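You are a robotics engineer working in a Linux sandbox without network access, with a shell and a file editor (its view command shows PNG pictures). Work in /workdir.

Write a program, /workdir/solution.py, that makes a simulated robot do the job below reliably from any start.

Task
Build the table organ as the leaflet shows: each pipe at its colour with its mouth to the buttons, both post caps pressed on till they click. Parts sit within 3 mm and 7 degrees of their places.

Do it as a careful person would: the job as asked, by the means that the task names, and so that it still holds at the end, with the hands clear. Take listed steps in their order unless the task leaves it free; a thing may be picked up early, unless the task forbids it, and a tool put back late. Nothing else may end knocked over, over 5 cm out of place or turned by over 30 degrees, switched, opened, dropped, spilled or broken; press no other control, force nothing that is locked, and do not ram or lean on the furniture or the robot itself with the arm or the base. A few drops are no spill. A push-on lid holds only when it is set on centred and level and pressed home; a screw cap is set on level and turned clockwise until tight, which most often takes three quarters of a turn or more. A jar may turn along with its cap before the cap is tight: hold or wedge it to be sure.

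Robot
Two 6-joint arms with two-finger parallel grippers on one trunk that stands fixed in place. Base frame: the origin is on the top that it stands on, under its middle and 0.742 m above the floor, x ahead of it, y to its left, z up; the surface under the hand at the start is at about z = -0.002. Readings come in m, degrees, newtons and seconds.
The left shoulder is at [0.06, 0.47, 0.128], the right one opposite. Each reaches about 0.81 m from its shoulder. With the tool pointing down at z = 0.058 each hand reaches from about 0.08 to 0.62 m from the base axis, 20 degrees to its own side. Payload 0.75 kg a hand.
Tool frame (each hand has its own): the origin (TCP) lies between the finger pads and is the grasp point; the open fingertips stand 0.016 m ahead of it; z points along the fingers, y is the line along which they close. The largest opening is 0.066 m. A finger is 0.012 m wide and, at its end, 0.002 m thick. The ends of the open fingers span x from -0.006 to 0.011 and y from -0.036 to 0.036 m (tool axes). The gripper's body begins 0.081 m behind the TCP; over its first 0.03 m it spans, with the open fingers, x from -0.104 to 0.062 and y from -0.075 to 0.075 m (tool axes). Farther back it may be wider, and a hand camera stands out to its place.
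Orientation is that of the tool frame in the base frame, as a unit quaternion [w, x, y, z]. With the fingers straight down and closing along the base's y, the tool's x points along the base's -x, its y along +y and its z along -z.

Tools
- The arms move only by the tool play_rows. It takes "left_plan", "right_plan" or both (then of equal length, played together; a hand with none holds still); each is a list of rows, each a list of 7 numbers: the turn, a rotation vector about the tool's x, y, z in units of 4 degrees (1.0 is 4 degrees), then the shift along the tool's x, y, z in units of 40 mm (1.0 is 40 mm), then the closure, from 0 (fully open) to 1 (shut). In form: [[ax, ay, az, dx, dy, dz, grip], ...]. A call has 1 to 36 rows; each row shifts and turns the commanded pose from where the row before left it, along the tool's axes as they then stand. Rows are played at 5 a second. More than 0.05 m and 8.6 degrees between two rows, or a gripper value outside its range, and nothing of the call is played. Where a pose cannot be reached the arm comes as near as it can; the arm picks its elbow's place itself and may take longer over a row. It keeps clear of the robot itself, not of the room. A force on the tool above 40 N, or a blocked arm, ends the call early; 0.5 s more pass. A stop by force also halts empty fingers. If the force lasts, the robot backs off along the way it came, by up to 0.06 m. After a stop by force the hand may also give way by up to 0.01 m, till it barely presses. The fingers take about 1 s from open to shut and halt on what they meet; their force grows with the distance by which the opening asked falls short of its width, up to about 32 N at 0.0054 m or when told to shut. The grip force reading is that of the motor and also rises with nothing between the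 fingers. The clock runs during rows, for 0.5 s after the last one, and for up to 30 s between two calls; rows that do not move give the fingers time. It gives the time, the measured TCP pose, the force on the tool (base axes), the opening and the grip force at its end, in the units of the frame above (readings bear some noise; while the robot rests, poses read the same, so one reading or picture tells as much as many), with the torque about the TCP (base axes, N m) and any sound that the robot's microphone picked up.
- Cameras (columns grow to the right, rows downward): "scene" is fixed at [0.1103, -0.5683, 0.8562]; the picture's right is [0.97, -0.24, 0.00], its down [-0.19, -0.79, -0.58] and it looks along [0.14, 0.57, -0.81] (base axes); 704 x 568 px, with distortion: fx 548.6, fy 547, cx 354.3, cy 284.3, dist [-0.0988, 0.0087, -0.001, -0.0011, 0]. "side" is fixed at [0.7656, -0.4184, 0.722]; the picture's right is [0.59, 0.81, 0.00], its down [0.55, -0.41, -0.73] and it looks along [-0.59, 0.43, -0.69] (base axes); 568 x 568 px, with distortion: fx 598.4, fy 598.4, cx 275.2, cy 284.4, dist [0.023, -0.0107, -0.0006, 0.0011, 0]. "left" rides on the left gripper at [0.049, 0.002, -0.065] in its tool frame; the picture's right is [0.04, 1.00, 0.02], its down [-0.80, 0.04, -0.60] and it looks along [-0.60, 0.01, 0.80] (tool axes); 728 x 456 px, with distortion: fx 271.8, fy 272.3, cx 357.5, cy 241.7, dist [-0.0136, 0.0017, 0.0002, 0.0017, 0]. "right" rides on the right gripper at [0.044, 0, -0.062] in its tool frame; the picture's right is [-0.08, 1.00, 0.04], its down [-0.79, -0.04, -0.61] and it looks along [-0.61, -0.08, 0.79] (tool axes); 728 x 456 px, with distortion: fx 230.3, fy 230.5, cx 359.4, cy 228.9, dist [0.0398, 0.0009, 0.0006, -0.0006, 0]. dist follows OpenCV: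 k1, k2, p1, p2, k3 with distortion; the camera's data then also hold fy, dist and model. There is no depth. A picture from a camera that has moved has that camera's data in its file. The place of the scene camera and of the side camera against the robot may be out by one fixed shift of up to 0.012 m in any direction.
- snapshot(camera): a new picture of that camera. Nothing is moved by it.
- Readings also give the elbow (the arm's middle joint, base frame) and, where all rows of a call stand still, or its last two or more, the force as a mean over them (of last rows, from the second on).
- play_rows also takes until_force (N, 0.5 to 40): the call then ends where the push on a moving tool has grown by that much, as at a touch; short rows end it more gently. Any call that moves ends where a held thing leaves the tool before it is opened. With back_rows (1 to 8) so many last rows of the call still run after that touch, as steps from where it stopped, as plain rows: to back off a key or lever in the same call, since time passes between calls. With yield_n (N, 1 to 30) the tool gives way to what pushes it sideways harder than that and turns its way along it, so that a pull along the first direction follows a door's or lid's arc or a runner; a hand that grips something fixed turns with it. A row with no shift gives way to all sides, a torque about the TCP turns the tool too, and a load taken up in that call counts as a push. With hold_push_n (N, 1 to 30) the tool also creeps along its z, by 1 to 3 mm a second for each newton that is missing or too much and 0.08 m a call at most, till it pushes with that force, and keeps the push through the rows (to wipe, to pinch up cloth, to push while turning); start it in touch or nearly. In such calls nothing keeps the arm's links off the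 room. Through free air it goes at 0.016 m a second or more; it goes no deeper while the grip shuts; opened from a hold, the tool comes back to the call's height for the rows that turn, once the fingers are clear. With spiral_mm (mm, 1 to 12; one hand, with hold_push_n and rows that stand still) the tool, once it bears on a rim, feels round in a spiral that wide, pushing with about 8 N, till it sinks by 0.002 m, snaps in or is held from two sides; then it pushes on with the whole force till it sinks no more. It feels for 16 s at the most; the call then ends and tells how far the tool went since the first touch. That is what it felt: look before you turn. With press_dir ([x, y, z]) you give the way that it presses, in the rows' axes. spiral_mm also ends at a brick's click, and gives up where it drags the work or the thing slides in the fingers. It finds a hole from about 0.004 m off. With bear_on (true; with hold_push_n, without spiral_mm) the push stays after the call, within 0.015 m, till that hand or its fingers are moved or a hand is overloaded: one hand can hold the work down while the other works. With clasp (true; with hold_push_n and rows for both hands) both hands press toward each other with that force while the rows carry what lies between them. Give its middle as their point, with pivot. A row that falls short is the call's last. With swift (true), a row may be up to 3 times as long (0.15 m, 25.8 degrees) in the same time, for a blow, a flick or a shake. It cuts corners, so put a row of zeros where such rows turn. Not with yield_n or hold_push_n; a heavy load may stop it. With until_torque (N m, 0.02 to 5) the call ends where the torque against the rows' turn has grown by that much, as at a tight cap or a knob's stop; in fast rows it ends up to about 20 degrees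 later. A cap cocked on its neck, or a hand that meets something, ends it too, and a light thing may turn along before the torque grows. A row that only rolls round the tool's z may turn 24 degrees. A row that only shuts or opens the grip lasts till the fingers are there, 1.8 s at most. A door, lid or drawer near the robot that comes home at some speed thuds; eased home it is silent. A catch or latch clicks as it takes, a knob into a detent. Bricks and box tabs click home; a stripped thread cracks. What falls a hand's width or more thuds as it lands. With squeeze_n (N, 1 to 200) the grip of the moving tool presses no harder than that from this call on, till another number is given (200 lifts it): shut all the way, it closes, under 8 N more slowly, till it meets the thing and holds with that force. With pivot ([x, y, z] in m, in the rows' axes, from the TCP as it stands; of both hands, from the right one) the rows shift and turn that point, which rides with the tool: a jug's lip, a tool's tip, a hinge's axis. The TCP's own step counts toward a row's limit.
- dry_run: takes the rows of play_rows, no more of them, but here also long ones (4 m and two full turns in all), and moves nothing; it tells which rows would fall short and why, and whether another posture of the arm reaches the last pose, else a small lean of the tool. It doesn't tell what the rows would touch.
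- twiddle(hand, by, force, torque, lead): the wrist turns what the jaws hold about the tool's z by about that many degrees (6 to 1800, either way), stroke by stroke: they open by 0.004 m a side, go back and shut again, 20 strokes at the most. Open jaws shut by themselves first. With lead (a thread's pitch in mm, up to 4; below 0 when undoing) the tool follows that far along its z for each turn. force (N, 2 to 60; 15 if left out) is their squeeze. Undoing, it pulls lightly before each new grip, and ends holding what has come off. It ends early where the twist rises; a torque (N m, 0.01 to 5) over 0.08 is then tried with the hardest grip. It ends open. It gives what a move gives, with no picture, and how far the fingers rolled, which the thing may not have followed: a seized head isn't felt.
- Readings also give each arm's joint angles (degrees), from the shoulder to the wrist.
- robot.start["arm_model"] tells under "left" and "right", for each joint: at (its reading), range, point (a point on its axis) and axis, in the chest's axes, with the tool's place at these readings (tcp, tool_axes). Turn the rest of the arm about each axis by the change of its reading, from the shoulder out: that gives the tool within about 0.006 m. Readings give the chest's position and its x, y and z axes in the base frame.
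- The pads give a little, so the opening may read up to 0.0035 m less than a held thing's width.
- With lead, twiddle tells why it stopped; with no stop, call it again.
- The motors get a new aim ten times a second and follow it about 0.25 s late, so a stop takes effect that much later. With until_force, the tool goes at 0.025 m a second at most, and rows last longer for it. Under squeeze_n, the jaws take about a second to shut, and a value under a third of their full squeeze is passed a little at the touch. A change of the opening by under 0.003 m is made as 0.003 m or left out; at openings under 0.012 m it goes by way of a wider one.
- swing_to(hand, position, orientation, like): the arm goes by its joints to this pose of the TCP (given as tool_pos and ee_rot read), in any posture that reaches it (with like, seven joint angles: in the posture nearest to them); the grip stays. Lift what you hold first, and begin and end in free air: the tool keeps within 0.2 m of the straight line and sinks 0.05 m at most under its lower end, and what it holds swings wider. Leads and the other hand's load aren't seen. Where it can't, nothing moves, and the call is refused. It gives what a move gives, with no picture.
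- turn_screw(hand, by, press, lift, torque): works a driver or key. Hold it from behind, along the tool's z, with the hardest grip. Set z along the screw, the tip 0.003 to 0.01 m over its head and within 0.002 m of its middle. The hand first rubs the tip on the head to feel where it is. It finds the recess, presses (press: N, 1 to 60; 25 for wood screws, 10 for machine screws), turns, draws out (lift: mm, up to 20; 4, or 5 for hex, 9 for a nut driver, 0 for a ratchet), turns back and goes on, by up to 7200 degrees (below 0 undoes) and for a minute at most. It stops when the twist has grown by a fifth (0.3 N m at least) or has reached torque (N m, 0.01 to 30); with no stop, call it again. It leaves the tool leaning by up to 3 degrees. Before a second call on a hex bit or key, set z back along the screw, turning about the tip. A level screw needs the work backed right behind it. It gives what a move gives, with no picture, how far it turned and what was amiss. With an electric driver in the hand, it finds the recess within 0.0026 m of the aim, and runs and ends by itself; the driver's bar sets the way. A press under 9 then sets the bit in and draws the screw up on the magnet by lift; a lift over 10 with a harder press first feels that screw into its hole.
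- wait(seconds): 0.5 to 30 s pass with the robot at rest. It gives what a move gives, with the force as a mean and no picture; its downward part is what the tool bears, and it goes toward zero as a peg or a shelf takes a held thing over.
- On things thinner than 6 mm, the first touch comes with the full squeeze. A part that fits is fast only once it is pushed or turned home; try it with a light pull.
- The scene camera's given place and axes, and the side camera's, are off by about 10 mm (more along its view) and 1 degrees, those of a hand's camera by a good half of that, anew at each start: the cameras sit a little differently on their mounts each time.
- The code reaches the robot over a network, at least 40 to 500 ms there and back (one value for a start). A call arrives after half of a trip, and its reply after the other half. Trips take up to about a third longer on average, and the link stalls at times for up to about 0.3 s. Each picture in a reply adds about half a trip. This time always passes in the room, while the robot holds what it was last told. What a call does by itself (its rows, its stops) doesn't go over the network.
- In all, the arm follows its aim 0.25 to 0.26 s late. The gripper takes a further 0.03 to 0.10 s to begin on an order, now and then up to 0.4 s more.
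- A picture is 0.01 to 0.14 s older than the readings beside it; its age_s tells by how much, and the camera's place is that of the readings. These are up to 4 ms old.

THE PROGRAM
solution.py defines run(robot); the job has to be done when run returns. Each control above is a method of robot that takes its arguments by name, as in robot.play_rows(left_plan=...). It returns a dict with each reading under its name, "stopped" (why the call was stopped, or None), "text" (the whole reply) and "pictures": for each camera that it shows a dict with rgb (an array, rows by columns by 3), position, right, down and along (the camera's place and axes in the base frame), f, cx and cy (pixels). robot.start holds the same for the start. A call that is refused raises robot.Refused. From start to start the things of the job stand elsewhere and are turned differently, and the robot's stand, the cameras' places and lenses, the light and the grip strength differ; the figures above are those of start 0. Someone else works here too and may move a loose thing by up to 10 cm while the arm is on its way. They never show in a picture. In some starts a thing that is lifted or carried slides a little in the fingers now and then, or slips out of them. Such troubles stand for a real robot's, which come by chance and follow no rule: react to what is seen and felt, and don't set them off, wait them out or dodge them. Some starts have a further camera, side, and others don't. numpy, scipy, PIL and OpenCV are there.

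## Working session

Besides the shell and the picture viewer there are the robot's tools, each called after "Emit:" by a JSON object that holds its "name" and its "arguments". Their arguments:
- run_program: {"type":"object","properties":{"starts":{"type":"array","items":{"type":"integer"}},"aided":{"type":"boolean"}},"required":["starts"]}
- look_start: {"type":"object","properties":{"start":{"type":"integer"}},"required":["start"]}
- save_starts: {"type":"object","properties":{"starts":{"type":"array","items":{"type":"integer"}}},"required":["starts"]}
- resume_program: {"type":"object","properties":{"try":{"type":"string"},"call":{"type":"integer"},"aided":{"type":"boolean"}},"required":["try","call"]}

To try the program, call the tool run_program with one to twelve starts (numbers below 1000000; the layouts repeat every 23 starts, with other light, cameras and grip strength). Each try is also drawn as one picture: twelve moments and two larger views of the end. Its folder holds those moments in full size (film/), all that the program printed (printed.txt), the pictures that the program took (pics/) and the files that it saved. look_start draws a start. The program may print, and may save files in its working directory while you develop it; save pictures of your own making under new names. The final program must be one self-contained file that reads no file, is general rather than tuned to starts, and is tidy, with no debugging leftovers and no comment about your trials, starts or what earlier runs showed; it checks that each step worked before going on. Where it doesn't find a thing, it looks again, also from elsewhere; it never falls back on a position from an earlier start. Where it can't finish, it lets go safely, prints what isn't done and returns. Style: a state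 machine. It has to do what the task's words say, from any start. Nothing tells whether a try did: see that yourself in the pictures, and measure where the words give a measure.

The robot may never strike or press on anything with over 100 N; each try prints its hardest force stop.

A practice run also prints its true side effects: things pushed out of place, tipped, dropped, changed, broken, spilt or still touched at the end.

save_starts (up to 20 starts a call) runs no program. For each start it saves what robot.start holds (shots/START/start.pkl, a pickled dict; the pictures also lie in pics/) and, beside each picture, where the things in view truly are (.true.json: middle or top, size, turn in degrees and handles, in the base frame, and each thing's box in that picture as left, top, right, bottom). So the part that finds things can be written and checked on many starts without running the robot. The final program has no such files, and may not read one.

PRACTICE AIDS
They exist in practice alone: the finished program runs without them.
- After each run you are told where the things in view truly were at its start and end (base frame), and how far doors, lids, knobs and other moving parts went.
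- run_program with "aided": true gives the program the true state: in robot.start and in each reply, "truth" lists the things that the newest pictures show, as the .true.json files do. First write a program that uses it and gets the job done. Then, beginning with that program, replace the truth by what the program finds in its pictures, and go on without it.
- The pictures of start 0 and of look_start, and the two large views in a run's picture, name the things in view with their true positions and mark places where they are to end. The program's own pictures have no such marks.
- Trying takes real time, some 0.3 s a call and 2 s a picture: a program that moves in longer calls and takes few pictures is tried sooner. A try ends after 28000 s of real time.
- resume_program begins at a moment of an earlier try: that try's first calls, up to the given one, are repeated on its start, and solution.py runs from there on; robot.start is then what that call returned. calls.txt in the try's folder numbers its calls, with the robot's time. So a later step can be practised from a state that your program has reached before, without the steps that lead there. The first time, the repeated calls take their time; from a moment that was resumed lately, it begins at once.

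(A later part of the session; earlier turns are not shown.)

```bash
cd /workdir && ls && wc -l src/* && cat build.py && cat dev/trace.py
```

```text
build.py
dev
exp
lg
lib.py
mont.py
pics
py
runs
shots
solution.py
src
start0
tmp
   160 src/10_geometry.py
   331 src/20_arm.py
   376 src/30_kit.py
    69 src/40_paths.py
   174 src/50_view.py
   115 src/55_calibration.py
    75 src/60_fit.py
   185 src/65_find.py
    97 src/70_crew.py
   206 src/75_plan.py
   197 src/80_hands.py
   254 src/90_job.py
  2239 total
#!/usr/bin/env python3
# usage: build.py [dev files...]  -> solution.py
import sys,glob
src=''.join(open(f).read().rstrip('\n')+'\n\n\n' for f in sorted(glob.glob('/workdir/src/*.py')))
open('/workdir/lib.py','w').write(src.rstrip('\n')+'\n')
for a in sys.argv[1:]:
    src+=(a if '=' in a else open(f'/workdir/dev/{a}.py').read())+'\n\n'
open('/workdir/solution.py','w').write(src.rstrip('\n')+'\n')
compile(src,'solution.py','exec'); print(src.count('\n'),'lines')
def wrap(cls,name,after=None,before=None):
    f=getattr(cls,name)
    def g(*a,**k):
        b=before(*a,**k) if before else None
        try: r=f(*a,**k)
        except Setback as e:
            if not hasattr(e,'seen'): e.seen=1; log('SETBACK',name,e)
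            raise
        if after: after(r,b,*a,**k)
        return r
    g.__name__=name; setattr(cls,name,g)
def tw(f): t=twist_of(f); return np.r_[t[:3],t[3:]/DEG]
def gd(g):
    z=g.tool[:3,2]; return '%s(h%.0f p%.0f a%.0f)'%(g.arm.side[0],carry(g.tool,PAD)[2],np.arccos(np.clip(-z[2],-1,1))/DEG*(1 if g.tool[2,0]<=0 else -1),np.arctan2(-g.tool[0,1],g.tool[1,1])/DEG)
FITS=open('fits.pkl','wb'); STATES=open('states.pkl','wb')
def keep(tag,part,view,frame,support,scene): pickle.dump((tag,part.name,view.p,frame,support,np.float32(scene.solids([part]))),FITS); FITS.flush()
def snapstate(b):
    sc=b.scene; ix=lambda L,o:None if o is None else L.index(o)
    return dict(n=Rec.n,pics=Rec.pics,chest=sc.chest,scale=sc.scale,surveyed=sc.surveyed,order=b.calibration.order,
      arms=[{k:(v if k!='palette' else {n:[np.median(s,0)] for n,s in v.items()}) if k!='lags' else v[-40:] for k,v in a.__dict__.items() if k not in('link','load','camera_skin')} for a in b.arms],
      parts=[(p.place,ix(b.arms,p.carrier),p.seat and p.seat.name,p.votes) for p in sc.parts],seat=b.seat and b.seat.name,last=b.last_seen,part=ix(sc.parts,b.part),goal=b.goal)
def restore(b,d):
    sc=b.scene; sc.chest,sc.scale,sc.surveyed,b.calibration.order=d['chest'],d['scale'],d['surveyed'],d['order']; b.calibration.count=lambda arm:12
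    for a,e in zip(b.arms,d['arms']): a.__dict__.update(e)
    sc.furnish(); b.seats=kit_seats(sc,d['order']); b.last_seen=sc.at(0,0,0)
    for p,(pl,c,s,v) in zip(sc.parts,d['parts']):
        p.place,p.votes=pl,v
        if c is not None: p.carrier=b.arms[c]; p.pass_to(p.carrier); b.part=p
        if s is not None: p.seat=next(x for x in b.seats if x.name==s) if isinstance(s,str) else b.seats[s]; p.seat.part=p
    b.seat=next((x for x in b.seats if x.name==d['seat']),None) if 'seat' in d else next(x for x in b.seats if not x.part)
    if d.get('last') is not None: b.last_seen=d['last']
def enter(name):
    def f(b):
        if b.seats: pickle.dump(dict(snapstate(b),state=name),STATES); STATES.flush()
        if name!='choose': log('STATE',name,b.seat and b.seat.name,'cpu %.0f'%time.process_time())
    return f
for n in ('calibrate','survey','choose','find','pick','plan','hand_over','put_aside','lay_down','present','lower','press_home','release','recover','finish','review'):
    if hasattr(Builder,n): wrap(Builder,n,before=enter(n))
def loc(s,f): return carry(inverse(s.scene.chest),f[:3,3])/s.scene.scale
wrap(Crew,'snap',lambda r,b,*a:setattr(r,'p',Rec.pics))
wrap(Crew,'study_chest',lambda r,b,s,arm,*a:log('cal',arm.side,s.calibration.count(arm),np.vstack(s.calibration.misses()).std(),s.scene.chest[:3,3],s.scene.scale*100,arm.offsets/DEG,arm.mount_error[:3]))
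wrap(Planner,'chain',lambda r,b,s:log('chain',*[(c.__name__+' ' if c else '')+gd(g) for g,c in r]))
wrap(Hands,'spot',lambda r,b,s,p,v,u,*a:log('spot',p.name,u,*((loc(s,p.pose).round(),p.pose[:3,2],p.votes if p.kind=='pipe' else '') if r else ('NO',))))
def _sight(r,b,s,p,v,*a): keep('sight',p,v,r.pose,r.support,s.scene); log('  sight',p.name,v.arm.side[0],v.p,r.support,r.count,r.change*r.spreads/leeway(1,1))
wrap(Hands,'sight',_sight)
def _conf(r,b,s,p,v): keep('confirm',p,v,p.pose,r,s.scene); log('confirm',r,p.middle-b[0],turn_of(p.pose@inverse(b[1]))/DEG,loc(s,p.pose))
wrap(Hands,'confirm',_conf,lambda s,p,v:(p.middle,p.pose))
def rel(seat,f):
    e=inverse(seat.frame)@f; return np.r_[carry(e,seat.lead)-seat.lead-seat.entry*Z,e[:2,2]/DEG,(np.arctan2(e[1,0]-e[0,1],e[0,0]+e[1,1])/DEG+90)%180-90]
def _meas(r,b,s,p,v,lm=None):
    seat=p.seat or s.seat
    if lm and r: log('measure','own' if v.arm is p.carrier else v.arm.side[0],rel(seat,p.pose),'d',(rel(seat,p.holder@p.clues[v.arm][0])-rel(seat,p.pose))[:3],'doubt',norm(p.doubt(seat.lead)))
    elif not r: log('measure',v.arm.side,'FAILED')
wrap(Hands,'measure',_meas)
wrap(Arm,'line',lambda r,b,s,goal,*a,**k:log('  line',s.side[0],'%.0f'%norm((goal-b)[:3,3]),'err(tool)',tw(inverse(goal)@s.tool)),lambda s,*a,**k:s.tool)
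wrap(Hands,'seek_mouth',lambda r,b,s,p,e:log('mouth',r,b,p.votes),lambda s,p,e:p.votes.copy())
wrap(Arm,'feel',lambda r,b,s:log('feel moved',(s.tool-b)[:3,3]),lambda s:s.tool)
FORCES=[]
wrap(Arm,'play',lambda r,b,s,c:FORCES.append(s.link.state[s.side+'_force']))
wrap(Arm,'press',lambda r,b,s,f:log('press',r,len(FORCES),max(FORCES,key=lambda f:f[2]),'moved',(s.tool-b)[:3,3]),lambda s,*a:FORCES.clear() or s.tool)
wrap(Arm,'travel',lambda r,b,s,c:log('  travel',s.side[0],len(c),(c[-1]/DEG).round(),'err',(s.tool-s.forward(c[-1]))[:3,3]))
wrap(Arm,'set_fingers',lambda r,b,s,o:o==0 and log('grip',s.side[0],s.opening))
def main(robot):
    b=Builder(robot)
    if 'RESUME' in globals():
        import base64,zlib
        restore(b,pickle.loads(zlib.decompress(base64.b64decode(RESUME)))); b.calibrate=b.choose
    if 'ORDER' in globals():
        ch=b.choose
        def choose(): b.seats.sort(key=lambda s:ORDER.index(s.kind[0]) if s.kind[0] in ORDER else 9); [setattr(s,'steps',999) for s in b.seats if s.kind[0] not in ORDER or s.name in globals().get('SKIP','')]; return ch()
        b.choose=choose
        if 'RESUME' in globals(): b.calibrate=choose
    if 'PAT' in globals(): Builder.PATIENCE=PAT
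    b.work()
```

```bash
cd /workdir && cat src/90_job*
```

```text
# ---------------------------------------------------------------- the job, as a state machine

class Builder(Hands):
    """Each state does one step, checks it, and returns the state that follows."""

    PATIENCE = 60  # steps after which a seat is put off, and after as many again given up
    MOST_SETBACKS = 150

    def __init__(self, robot):
        super().__init__(robot)
        self.seats, self.seat, self.part = [], None, None
        self.goal = self.taker = self.last_seen = None
        self.setbacks = self.fumbles = self.reviews = 0

    def work(self):
        state = self.calibrate
        while state:
            try:
                state = state()
            except (Setback, ValueError, cv2.error) as setback:
                print("Setback:", setback)
                self.setbacks += 1
                state = self.recover if self.setbacks < (self.MOST_SETBACKS + 10 if self.seats else 4) else self.finish

    def calibrate(self):
        scene = self.scene
        for arm in self.arms:
            self.park(scene.other(arm))
            if not self.find_chest(arm):
                raise Setback("the wind chest was not found")
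            self.study_chest(arm, 5, (220, 270))
            self.study_chest(arm, 6, (140, 190))
        scene.furnish()
        self.seats, self.last_seen = kit_seats(scene, self.calibration.order), scene.at(0, 0, 0)
        return self.survey

    def survey(self):
        """Looks over the work place for all the parts."""
        scene, views = self.scene, []
        for stations, arms in ((self.STATIONS[:5], self.arms[::-1]), (self.STATIONS[5:], self.arms)):
            if all(part.place is not None for part in scene.parts):
                break
            for arm in arms:
                self.park(scene.other(arm))
                views += [view for station in stations for view in self.scan(arm, station)]
            for kinds, upright in ((("rack", "pipe", "button"), True), (("pipe", "cap"), False)):
                for part in scene.parts:
                    if part.place is None and part.kind in kinds:
                        self.spot(part, views, upright)
        scene.surveyed = True
        return self.choose

    def choose(self):
        """Takes the next seat that is not done and the part for it."""
        seats = self.seats if self.seats[0].part else self.seats[:1]
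        waiting = [seat for seat in seats
                   if not seat.done and seat.steps < 2 * self.PATIENCE and self.setbacks < self.MOST_SETBACKS]
        seat = min(waiting, key=lambda seat: seat.steps // self.PATIENCE, default=None)
        if self.part and self.part.carrier:
            return self.plan if seat is self.seat and self.fumbles < 3 else self.put_aside
        if not seat:
            return self.review
        loose = [part for part in self.scene.parts if not part.seat and seat.suits(part)]
        self.seat, self.part = seat, seat.part or min(loose, key=seat.remoteness)
        self.last_seen = seat.store if self.part.hinge is None else self.last_seen
        seat.steps += 1
        return self.press_home if seat.part else self.find if self.part.place is None else self.pick

    def find(self):
        self.seat.steps += 6
        self.search(self.part, self.last_seen)
        return self.choose

    def lose(self, part):
        self.last_seen = part.middle
        part.pass_to(None)
        part.place = None

    def pick(self):
        part = self.part
        self.seek_mouth(part, 0.35)
        if part.round:
            part.pose = levelled(part.pose, self.scene.chest)
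        for part.slack in SLACKS:
            with suppress(NoWay):
                grasp, before = Planner(self.scene, part, self.seat).chain()[0][0], part.pose
                break
        else:
            raise NoWay(f"the {part.name} cannot be taken where it is")
        if not self.confirm(part, self.approach(grasp, part)):
            raise Setback(f"the {part.name} was not seen in its place")
        change = twist_of(inverse(before @ grasp.tool) @ part.pose @ grasp.tool)
        if norm(change[:3]) > 12 or norm(change[3:]) > 15 * DEG:
            return self.choose
        lift = max(self.scene.lift(part), 35)
        self.take(grasp, part)
        self.fumbles = 0
        grasp.arm.line(pose(lift * Z) @ grasp.arm.tool)
        return self.plan

    def plan(self):
        """Decides from how the part lies in the fingers whether it can be set or needs another grasp."""
        part = self.part
        self.seat.steps += 1
        self.view_in_hand(part)
        part.heed_votes()
        planner = Planner(self.scene, part, self.seat)
        (held, _), *onward = planner.chain()
        if not onward:
            self.goal = planner.setting(held)[1]
            return self.present
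        self.taker, change = onward[0]
        self.goal = change(held, self.taker)[1]
        return self.hand_over if change == planner.meeting else self.lay_down

    def tool_for(self, height):
        """The tool pose that brings the part this high over its goal."""
        return pose(height * Z) @ self.goal @ inverse(self.part.place)

    def hand_over(self):
        part, giver = self.part, self.part.carrier
        self.go(giver, giver.posture(self.tool_for(0)))
        self.view_in_hand(part)
        fit = self.sight(part, self.approach(self.taker, part), part.pose @ self.taker.tool, leeway(3, 1.5))
        if fit.support > 0.4:
            part.pose = fit.pose
        self.take(self.taker, part)
        self.withdraw(giver, part, part.opening)
        return self.choose

    def put_aside(self):
        self.goal = Planner(self.scene, self.part, self.seat).leaving()
        return self.lay_down

    def lay_down(self):
        part, arm = self.part, self.part.carrier
        self.go(arm, arm.posture(self.tool_for(35)))
        arm.line(self.tool_for(9), 8)
        arm.line(self.tool_for(-2), 4, free=False)
        part.pass_to(None)
        part.pose = self.goal
        self.withdraw(arm, part, part.opening)
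        return self.choose

    def present(self):
        """Holds the part over its seat and brings the other hand's camera to watch."""
        part, seat, arm = self.part, self.seat, self.part.carrier
        self.go(arm, arm.posture(self.tool_for(seat.clear)))
        tools = [self.tool_for(0) @ pose(-30 * Z), self.tool_for(0), self.tool_for(seat.entry)]
        avoid = [solid for tool in tools for solid in arm.solids(arm.posture(tool), part.opening)]
        self.view_in_hand(part, seat.landmark)
        if self.seek_mouth(part, 1.0):
            return self.choose
        for view in self.watch(self.scene.other(arm), seat, part, avoid):
            self.measure(part, view, seat.landmark)
        return self.lower

    def lower(self):
        """Lines the part up and feels it into its seat; where it stops short, it is set straight."""
        part, seat, arm = self.part, self.seat, self.part.carrier
        planned = self.tool_for(0)
        for _ in range(4):
            seat.steps += 1
            if norm(twist_of(inverse(planned) @ self.tool_for(0)) / leeway(14, 12)) > 1:
                raise Setback(f"the {part.name} has shifted in the fingers")
            if seat.height(part) > seat.entry - 4 or part.kind != "pipe":
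                arm.line(self.tool_for(seat.entry + 11), 6)
                self.gauge(part, seat)
                heights = seat.entry + np.array([6, 2.5, -3])
            else:
                heights = seat.height(part) + np.array([6, 2, -3])
            for height in heights:
                arm.line(self.tool_for(height), 2, free=height > seat.entry)
            clicked = arm.feel()
            seat.home = clicked or part.kind != "cap"
            self.gauge(part, seat)
            if clicked or seat.takes(part):
                return self.release
        raise Setback(f"the {part.name} did not go in")

    def release(self):
        part, seat, arm = self.part, self.seat, self.part.carrier
        part.pass_to(None)
        self.withdraw(arm, part, part.ajar)
        views = [self.snap(each) for each in self.arms]
        self.follow_board(views)
        if not self.verify(seat, part, views):
            raise Setback(f"the {part.name} does not sit in its place")
        part.seat, seat.part = seat, part
        return self.choose

    def press_home(self):
        """Presses a cap down with the shut fingertips till it clicks."""
        seat = self.seat
        seat.steps += 10
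        touch = Planner(self.scene, seat.part, seat).pressing(self.rng)
        fit = self.sight(seat.landmark, self.approach(touch, seat.part), seat.frame, leeway(2.5, 0.5))
        above, near, on_top = touch.way_in(fit.motion @ seat.frame)
        touch.arm.set_fingers(0)
        touch.arm.line(near, 8)
        touch.arm.line(pose(-Z) @ on_top, 3, free=False)
        seat.home = touch.arm.press(34)
        touch.arm.line(above)
        if not seat.home:
            raise Setback(f"the {seat.name} did not click")
        return self.choose

    def recover(self):
        """Frees the hands after a setback and makes sure where the part is."""
        self.link.call("wait", seconds=1.0)
        part = self.part
        if not part:
            return self.survey if self.seats else self.calibrate
        self.seat.steps += 2
        self.fumbles += 1
        if part.carrier and not self.holds(part.carrier, part):
            self.lose(part)
        for arm in self.arms:
            with suppress(NoWay):
                if arm.load and self.scene.lift(part):
                    arm.line(pose(self.scene.lift(part) * Z) @ arm.tool, 6)
                elif not arm.load and arm.grip > 0:
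                    arm.set_fingers(part.opening)
                    arm.line(arm.tool @ pose(-25 * Z))
        self.follow_board([self.snap(arm) for arm in self.arms])
        if part.place is not None and not (part.carrier or part.seat or self.still_there(part)):
            self.lose(part)
        return self.find if part.place is None and self.seat.steps < self.PATIENCE else self.choose

    def review(self):
        """Looks whether pipes and buttons still sit in their places."""
        self.reviews += 1
        for arm in self.arms if self.reviews < 3 else ():
            self.park(self.scene.other(arm))
            views = [view for station in self.FRONT_STATIONS for view in self.scan(arm, station)]
            for seat in self.seats[3:]:
                if seat.part and self.free_arm(seat.frame[:3, 3]) is arm:
                    part = seat.part
                    part.votes = part.votes.clip(-6, 0.5)
                    if not self.verify(seat, part, views):
                        self.seat, self.part, seat.part, part.seat = seat, part, None, None
                        raise Setback(f"the {part.name} does not sit as it should")
        return self.finish

    def finish(self):
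        for arm in self.arms:
            with suppress(Setback):
                self.park(arm)
        undone = [seat.name for seat in self.seats if not seat.done] if self.seats else ["all"]
        print("Not done: " + ", ".join(undone) if undone else "The organ is built.")


def run(robot):
    Builder(robot).work()
```

```bash
cd /workdir && cat src/80_hands.py src/75_plan.py
```

```text
# ---------------------------------------------------------------- handling parts

class Hands(Crew):
    """The crew's ways of finding, measuring and taking parts."""

    # Where to look on the arm's side: a place in the chest's frame, azimuth, elevation and distance.
    STATIONS = [((-160, 0, -30), 90, 75, 260), ((34, 290, 50), 220, 45, 230), ((34, 290, 50), 140, 45, 230),
                ((-20, 340, -10), 120, 80, 290), ((-180, 310, -35), 90, 85, 270),
                ((-110, 190, -25), 180, 70, 220), ((-90, 440, -25), 200, 75, 240), ((40, 440, -30), 100, 65, 240),
                ((40, 200, 0), 270, 80, 270), ((-30, 70, 0), 170, 65, 230), ((-290, 170, -40), 30, 75, 260)]
    FRONT_STATIONS = [((-25, 50, 45), 205, 35, 190), ((-25, 50, 45), 150, 35, 190)]

    def scan(self, arm, station, swing=0):
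        """Takes a picture from a station; the list is empty if it cannot be reached."""
        (x, y, z), azimuth, elevation, distance = station
        depth, rise = (25, (-45, 20, 90)) if z > 0 else (70, (2,))
        points = [self.scene.at(x + dx, arm.sign * y + dy, z + dz)
                  for dx in (-depth, 0, depth) for dy in (-110, -55, 0, 55, 110) for dz in rise]
        azimuth = turn_of(self.scene.chest)[2] + arm.sign * (azimuth + swing) * DEG
        choices = [(abs(change) / 15 + back / 50, heading(azimuth, (elevation + change) * DEG), distance + back)
                   for change in (0, -12, 12, -24) for back in (0, 50)]
        return self.look(arm, points, choices, without=self.scene.parts)

    def free_arm(self, point):
        """The nearer one of the arms that carry nothing."""
        return min((arm for arm in self.arms if not arm.load), key=lambda arm: norm(arm.shoulder - point))

    def peer(self, part, points, distance):
        """Takes a picture of these points from some way above."""
        choices = [(self.rng.uniform(0, 1.5) + back / 40, heading(azimuth * DEG, elevation * DEG), distance + back)
                   for azimuth in range(0, 360, 45) for elevation in (45, 62, 80) for back in (0, 50, 110)]
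        return self.look(self.free_arm(np.mean(points, 0)), points, choices, without=[part], avoid=part.solids)

    def spot(self, part, views, upright, ruled_out=()):
        """Tries to make out a part in these views."""
        part.place = detect(self.scene, part, views, upright, ruled_out, self.rng)
        if part.place is not None and part.kind == "pipe":
            part.votes[:] = 0
            screens = Obstacles(self.scene.solids([part]))
            for view in nearest_views(views, carry(part.pose, part.shape.skin), screens, 6):
                self.sight(part, view, pose(carry(part.pose, part.badge)), leeway(3, 2))
            part.heed_votes()
        return part.place is not None

    def tour(self, part, near):
        """Pictures from more and more places, the nearest to a point first."""
        ground = np.r_[near[:2], self.scene.ground(near) + 15]
        for _ in range(2):
            yield self.peer(part, ground + skin(box((-60, 60), (-60, 60), (0, 1)), 40), 230)
        stations = sorted(itertools.product(self.arms, self.STATIONS), key=lambda entry: norm(
            (self.scene.at(*np.multiply(entry[1][0], (1, entry[0].sign, 1))) - near)[:2]))
        for swing, (arm, station) in itertools.product((0, 100), stations):
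            yield self.scan(arm, station, swing)

    def search(self, part, near):
        """Looks about until the part is found and a close look bears that out."""
        views, ruled_out = [], []
        for fresh in self.tour(part, near):
            views += fresh
            for upright in (True, False)[part.kind == "cap":] if fresh and len(views) > 1 else ():
                if self.spot(part, views[-12:], upright, ruled_out[-4:]):
                    if self.still_there(part):
                        return
                    ruled_out.append(carry(part.pose, part.badge))
                    part.place = None
        raise Setback(f"the {part.name} was not found")

    def still_there(self, part):
        points = carry(part.pose, part.shape.skin)
        return any(self.confirm(part, view) for _ in range(2) for view in self.peer(part, points, 130 if part.round else 190))

    def sight(self, part, view, pivot, spreads, motion=np.eye(4)):
        screens = Obstacles(self.scene.solids([part]))
        fit = sight(part.shape, motion @ part.pose, pivot, spreads, view, screens, self.rng)
        if part.kind == "pipe" and fit.support > 0.45:
            note_mouth(self.scene, part, fit.pose, view, screens)
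        return fit

    def confirm(self, part, view):
        """Takes a loose part's pose anew from a close view; tells whether it is still there."""
        screens = Obstacles(self.scene.solids([part]))
        frame, support = best_fit(part, [part.pose] * 4, [view], screens, self.rng)
        if part.kind == "cap" or part.round and support < 0.7:
            frame, support = best_fit(part, [frame, *tumbled_poses(self.scene, part, view)], [view], screens, self.rng)
        if support > part.sure:
            part.pose = aligned(part.pose, frame) if part.round else frame
        return support > part.sure

    def follow_board(self, views):
        """Takes from these views how far the kit's board has slid on the table."""
        chest, slides = self.scene.wind_chest, []
        for view in views:
            fit = self.sight(chest, view, chest.pose, leeway((3.5, 3.5, 1.5), (0.3, 0.3, 0.7)))
            if fit.support > 0.5 and fit.count > 100:
                slides.append(fit.change * fit.spreads * (1, 1, 0, 0, 0, 1))
        if slides:
            self.scene.shift(chest.pose @ twist(0.8 * np.mean(slides, 0)) @ inverse(chest.pose))

    def seek_mouth(self, part, enough):
        """Looks at a pipe's faces until one leads by so many votes; tells whether it is another than was thought."""
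        for face in np.argsort(-part.votes) if part.kind == "pipe" else ():
            if np.diff(np.sort(part.votes))[-1] > enough:
                break
            points, facing = mouth_points(self.scene, part.pose, face)
            ways = [heading(azimuth * DEG, elevation * DEG)
                    for azimuth in range(0, 360, 20) for elevation in (15, 35, 55)]
            choices = [(3 * (1 - way @ facing) + distance / 80, way, distance)
                       for way in ways if way @ facing > 0.4 for distance in (130, 170, 220)]
            points = over_rim(self.scene, points + 2 * facing)
            for view in self.look(self.free_arm(points[0]), points, choices):
                self.sight(part, view, pose(part.middle), leeway(3, 2))
        return part.heed_votes()

    def holds(self, arm, part):
        return arm.grip == 1 and -5 < arm.opening - part.shape.width < 4

    def measure(self, part, view, landmark=None):
        """Takes a part's place from a view, if need be against a landmark in it, and returns the fit's support."""
        pivot, motion = part.holder @ pose(part.hinge), np.eye(4)
        depth = np.r_[0.006 * carry(inverse(pivot), view.eye), 0, 0, 0]
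        covariance = np.outer(depth, depth) + np.diag(leeway(0.08, 0.1) ** 2)
        if landmark:
            ground = self.sight(landmark, view, pivot, leeway(2.5, 0.5))
            if ground.support < 0.4:
                return 0.0
            motion, covariance = ground.motion, covariance + ground.covariance
        fit = self.sight(part, view, pivot, part.play, motion)
        if fit.support < 0.55 and view.arm is part.carrier:
            back = motion @ part.holder @ part.first_place @ inverse(part.pose)
            wider = self.sight(part, view, pivot, part.play * (2.5, 1, 2.5, 1.5, 3, 1.5), back)
            if wider.support > max(fit.support + 0.1, 0.5):
                fit, part.pose = wider, inverse(motion) @ wider.pose
                part.loosen()
        if fit.support < 0.4 or fit.count < 15:
            return 0.0
        part.take_clue(view.arm, inverse(motion) @ fit.pose, covariance + fit.covariance)
        return fit.support

    def view_in_hand(self, part, landmark=None):
        """Measures anew how a part lies in the fingers, since it may have slid."""
        if not self.holds(part.carrier, part):
            raise Setback(f"the {part.name} has left the fingers")
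        part.loosen()
        return self.measure(part, self.snap(part.carrier), landmark)

    def gauge(self, part, seat):
        """Measures a carried part against its seat with both cameras."""
        seen = self.view_in_hand(part, seat.landmark)
        if not self.measure(part, self.snap(self.scene.other(part.carrier)), seat.landmark) and not seen:
            raise Setback(f"the {part.name} could not be made out at its seat")

    def watch(self, arm, seat, part, avoid=()):
        """Brings a camera to where it sees the part enter, across the way in which it is least known."""
        around = skin(column(part.shape.width / 2, (2, 14)), 20)
        offsets = self.scene.scale * POST_Y * np.array([Y, -Y]) if part.kind == "rack" else [0]
        points = carry(seat.frame, np.vstack([around + seat.lead + seat.entry * Z + offset for offset in offsets]))
        doubt, front = unit(part.doubt(seat.lead)), -seat.frame[:3, 0] * (part.kind == "pipe")
        choices = [(4 * (heading(azimuth) @ doubt) ** 2 - heading(azimuth) @ front + elevation / 40 + distance / 50
                    + self.rng.uniform(0, seat.steps / 10), heading(azimuth, elevation * DEG), distance)
                   for azimuth in np.arange(0, 360, 20) * DEG for elevation in (15, 28, 42, 56)
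                   for distance in (120, 150, 190, 240)]
        return self.look(arm, points, choices, [*avoid, *part.solids], [part])

    def verify(self, seat, part, views):
        """Tells whether a part that is let go sits in its seat; looks closer where these views deny it."""
        for arm in (None, *self.arms):
            views = self.watch(arm, seat, part) if arm else views
            part.loosen()
            supports = [self.measure(part, view, seat.landmark) for view in views]
            if max(supports, default=0) > part.sure and seat.takes(part):
                part.pose = seat.frame
                return not self.seek_mouth(part, 0.6)
        return False

    def approach(self, grasp, part):
        """Brings the open fingers up to a part and takes a picture there."""
        arm = grasp.arm
        arm.set_fingers(part.opening)
        self.go(arm, arm.posture(grasp.way_in(part.pose)[0]))
        return self.snap(arm)

    def take(self, grasp, part):
        """Goes the last of the way, in two stretches of which the second makes up for the first, and grips."""
        arm = grasp.arm
        for tool in grasp.way_in(part.pose)[1:]:
            arm.line(tool, 8)
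        arm.set_fingers(0)
        if not self.holds(arm, part):
            raise Setback(f"the fingers missed the {part.name}")
        part.pass_to(arm)
        part.place, part.slack = pose(-carry(part.place, carry(grasp.tool, PAD)) * Y) @ part.place, SLACKS[0]

    def withdraw(self, arm, part, opening):
        """Opens the fingers and draws them back from a part."""
        standoff = Grasp(arm, part, inverse(part.pose) @ arm.tool).standoff
        arm.set_fingers(opening)
        arm.line(arm.tool @ pose(-standoff * Z))
# ---------------------------------------------------------------- planning grasps and hand-overs

BEDS = ((0, 8), (150, 0), (-150, 0))


class Grasp:
    """A way for an arm to hold a part: the tool's pose in the part's frame, and the way to it."""

    def __init__(self, arm, part, tool, cost=0.0):
        self.arm, self.tool, self.cost = arm, tool, cost
        points, shut = carry(inverse(tool), part.shape.skin), Obstacles(finger_solids(0))
        self.fits = Obstacles(arm.hand_solids(part.opening)).gaps(points).min() > part.slack / 4
        self.standoff = next((way for way in (28, 38, 50, 65) if shut.gaps(points + way * Z).min() > 9), 80)

    def way_in(self, frame):
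        return [frame @ self.tool @ pose(-share * self.standoff * Z) for share in (1, 0.4, 0)]


def hold_options(part):
    """The heights and pitches at which a part may be held, each with a cost."""
    length = part.shape.length
    if part.kind == "rack":
        return [(length / 2, pitch, abs(abs(pitch) - 25) / 30) for pitch in range(-30, 41, 10)]
    if part.kind == "pipe":
        heights = np.linspace(36, length - 16, int(length / 30) + 1)
        return [(height, sense * pitch, cost + abs(height / length - 0.55)) for height in heights for sense in (-1, 1)
                for pitch, cost in ((15, 0.2), (30, 0), (45, 0), (65, 0.1), (115, 0.2), (140, 0.2))]
    return [(part.badge[2], pitch, abs(pitch) / 60) for pitch in range(-135, 136, 15)]


def hold_azimuths(part):
    return {"rack": (90, 270), "pipe": (0, 90, 180, 270)}.get(part.kind, range(0, 360, 30))


def awkwardness(q):
    """A cost that grows toward the joints' limits and the straight wrist."""
    if q is None:
        return np.inf
    return np.exp(-np.minimum(q - JOINT_LOW, JOINT_HIGH - q) / (np.array([8, 8, 10, 8, 12, 6]) * DEG)).sum() * 2


class Planner:
    """Finds the chain of grasps that brings a part to its seat."""

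    def __init__(self, scene, part, seat):
        self.scene, self.part, self.seat = scene, part, seat
        self.obstacles = Obstacles(scene.solids([part]) + scene.keep_out())
        self.held = part.carrier and Grasp(part.carrier, part, inverse(part.place))
        self.layings = lru_cache(None)(self.layings)

    def strain(self, arm, tools, opening, least, reserve=3 * DEG):
        """The cost of taking the tool through these poses; infinite where that cannot be done."""
        postures = [arm.reach(tool, reserve) for tool in tools]
        cost = max(map(awkwardness, postures))
        if cost == np.inf or np.ptp(postures, axis=0).max() > 60 * DEG:
            return np.inf
        room = min(arm.gap(q, opening, self.obstacles) for q in postures)
        return cost + 3 / (room - least + 1.5) if room > least else np.inf

    def pick_cost(self, grasp, frame, lift):
        tools, least = grasp.way_in(frame), self.part.slack / 4 - 6.5
        tools.append(pose(lift * Z) @ tools[-1])
        return self.strain(grasp.arm, tools, self.part.opening, least) + 3 * abs(tools[0][2, 1])

    def setting(self, grasp):
        """The cost of setting the part in its seat with a grasp, and its best pose there.

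        A grasp that is only planned has to leave some room, as it will not come out exactly so.
        """
        options, limits = [], (-3, 0) if grasp is self.held else (-1, 4 * DEG)
        for symmetry in self.part.turns():
            frame = self.seat.frame @ symmetry
            tools = grasp.way_in(frame)
            tools.append(pose(self.seat.clear * Z) @ tools[-1])
            options.append((self.strain(grasp.arm, tools, self.part.ajar, *limits), frame))
        return min(options, key=lambda option: option[0])

    @cached_property
    def beds(self):
        """Poses in which the part can be left free on the mat."""
        part, scene, beds = self.part, self.scene, []
        stances = [np.eye(4)] if part.kind in ("rack", "cap") else []
        if part.kind != "rack":
            stances += [pose(part.shape.width / 2 * Z, spin_y(np.pi / 2) @ spin_z(roll * DEG))
                        @ pose(-part.shape.middle) for roll in hold_azimuths(part)]
        for (y, rise), azimuth, stance in itertools.product(BEDS, range(0, 360, 45), stances):
            frame = pose(scene.at(-158, y, MAT_LEVEL + rise * (not part.round)),
                         scene.chest[:3, :3] @ spin_z(azimuth * DEG)) @ stance
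            if self.obstacles.gaps(carry(frame, part.shape.skin) + 14 * Z).min() > 10:
                beds.append(frame)
        return beds

    def layings(self, grasp):
        """For each bed, the cost of leaving the part there or of taking it from there."""
        costs = np.full(len(self.beds), np.inf)
        for n, frame in enumerate(self.beds):
            _, slope, downward = (frame @ grasp.tool)[2, :3]
            if downward < -0.5 and abs(slope) < 0.27:
                costs[n] = 1 + self.pick_cost(grasp, frame, 35)
        return costs

    def resting(self, giver, taker):
        """The cost of changing the grasp by laying the part down, and its pose there."""
        costs = self.layings(giver) + self.layings(taker)
        return (costs.min(), self.beds[costs.argmin()]) if np.isfinite(costs).any() else (np.inf, None)

    def leaving(self):
        """The pose in which to leave the held part: on a bed, or else touching the mat with the hand pointing down."""
        held, options = self.held, [self.resting(self.held, self.held)]
        points = np.vstack([carry(self.part.place, self.part.shape.corners), finger_skin(WIDEST)])
        for (y, _), azimuth, pitch in itertools.product(BEDS, range(0, 360, 45), range(-45, 46, 5)):
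            tool = hand_down(self.scene.at(-158, y, 0), azimuth * DEG, pitch * DEG)
            lowest = (carry(tool, points)[:, 2] - self.scene.ground(carry(tool, points))).min()
            frame = pose(-lowest * Z) @ tool @ self.part.place
            options.append((100 - 40 * abs(frame[2, 2]) + self.pick_cost(held, frame, 35), frame))
        cost, frame = min(options, key=lambda option: option[0])
        if cost == np.inf:
            raise NoWay(f"no place was found to leave the {self.part.name}")
        return frame

    def pressing(self, rng):
        """The way to set the shut fingertips on top of the part in its seat."""
        part, options = self.part, []
        for arm, azimuth, pitch in itertools.product(self.scene.arms, range(0, 360, 15), (0, -10, 10, -20, 20)):
            touch = Grasp(arm, part, hand_down(part.shape.length * Z, azimuth * DEG, pitch * DEG) @ pose(-TIP))
            cost = self.strain(arm, touch.way_in(self.seat.frame), part.opening, 2)
            options.append((cost + abs(pitch) / 8 + rng.uniform(0, self.seat.steps / 40), touch))
        cost, touch = min(options, key=lambda option: option[0])
        if cost == np.inf:
            raise NoWay(f"there is no room to press the {self.seat.name}")
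        return touch

    def meeting(self, giver, taker):
        """The cost of a hand-over, and the part's pose in it."""
        width, room = self.part.shape.width, np.inf
        for holding, moving in ((giver, taker), (taker, giver)):
            hand = Obstacles(carry(holding.tool, holding.arm.hand_solids(width)))
            for tool in moving.way_in(np.eye(4))[::-1]:
                room = min(room, *(moving.arm.hand_gap(tool, opening, hand) for opening in (self.part.opening, width)))
                if room < 3:
                    return np.inf, None
        across = unit(taker.tool[:3, 2] - giver.tool[:3, 2]) * giver.arm.sign
        axes = spin_z(np.arctan2(across[1], across[0])) @ spin_y(np.arccos(across[2]))[:, [1, 2, 0]]
        middle = inverse(pose((giver.tool + taker.tool)[:3, 3] / 2, axes))
        frames = [pose((x, 0, z), spin_y(spin * DEG)) @ middle
                  for x, z in ((230, 150), (250, 230), (300, 310)) for spin in range(0, 360, 24)]
        costs = [frame[2, 3] / 300 + sum(awkwardness(grasp.arm.reach(frame @ grasp.tool)) for grasp in (giver, taker))
                 for frame in frames]
        for n in np.argsort(costs)[:np.isfinite(costs).sum()]:
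            cost = sum(self.strain(grasp.arm, grasp.way_in(frames[n]), self.part.opening, 15)
                       for grasp in (giver, taker))
            if cost < np.inf and self.obstacles.gaps(carry(frames[n], self.part.shape.skin)).min() > 25:
                return cost / 2 + 8 / room, frames[n]
        return np.inf, None

    def endings(self):
        """All grasps, each with the cost of setting the part with it."""
        part, costs = self.part, {}
        for arm, (height, pitch, cost) in itertools.product(self.scene.arms, hold_options(part)):
            family = [Grasp(arm, part, hand_down(height * Z, azimuth * DEG, pitch * DEG) @ pose(-PAD), cost)
                      for azimuth in hold_azimuths(part)]
            for grasp in family if family[0].fits else ():
                alike = part.kind != "pipe" and family[0] in costs
                costs[grasp] = costs[family[0]] if alike else self.setting(grasp)[0]
        return costs

    def changes(self, giver, taker):
        """The ways that may lead from one grasp to another, each with a guess at its cost."""
        if giver.arm is not taker.arm and not self.part.round:
            yield self.meeting, 2.0
        if abs(giver.tool[:3, 1] @ taker.tool[:3, 1]) > 0.96:
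            yield self.resting, 5.0

    def chain(self):
        """The grasps in their order from the pick or the present one, each with the change that leads to it."""
        part, held, queue, ticket, settled = self.part, self.held, [], itertools.count(), set()
        if held and self.setting(held)[0] < np.inf:
            return [(held, None)]
        endings, lift = self.endings(), self.scene.lift(part)
        onward = min(endings.values(), default=np.inf) + 7

        def offer(cost, chain, guess=0.0):
            ending = endings.get(chain[-1][0], np.inf)
            outlook = cost + guess + (ending if ending < np.inf else onward)
            if outlook < np.inf:
                heapq.heappush(queue, (outlook, next(ticket), cost, chain, guess))

        for grasp in [held] if held else endings:
            offer(0.0 if held else grasp.cost + self.pick_cost(grasp, part.pose, lift), [(grasp, None)])
        trials = 0
        while queue and trials < 12000:
            _, _, cost, chain, guess = heapq.heappop(queue)
            grasp, change = chain[-1]
            if grasp in settled:
                continue
            if guess:
                trials += 1
                offer(cost + change(chain[-2][0], grasp)[0], chain)
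            elif endings.get(grasp, np.inf) < np.inf:
                return chain
            else:
                settled.add(grasp)
                for taker in endings:
                    for change, guess in self.changes(grasp, taker):
                        offer(cost + 5 + taker.cost, [*chain, (taker, change)], guess)
        raise NoWay(f"no way was found to bring the {part.name} to its seat")
```

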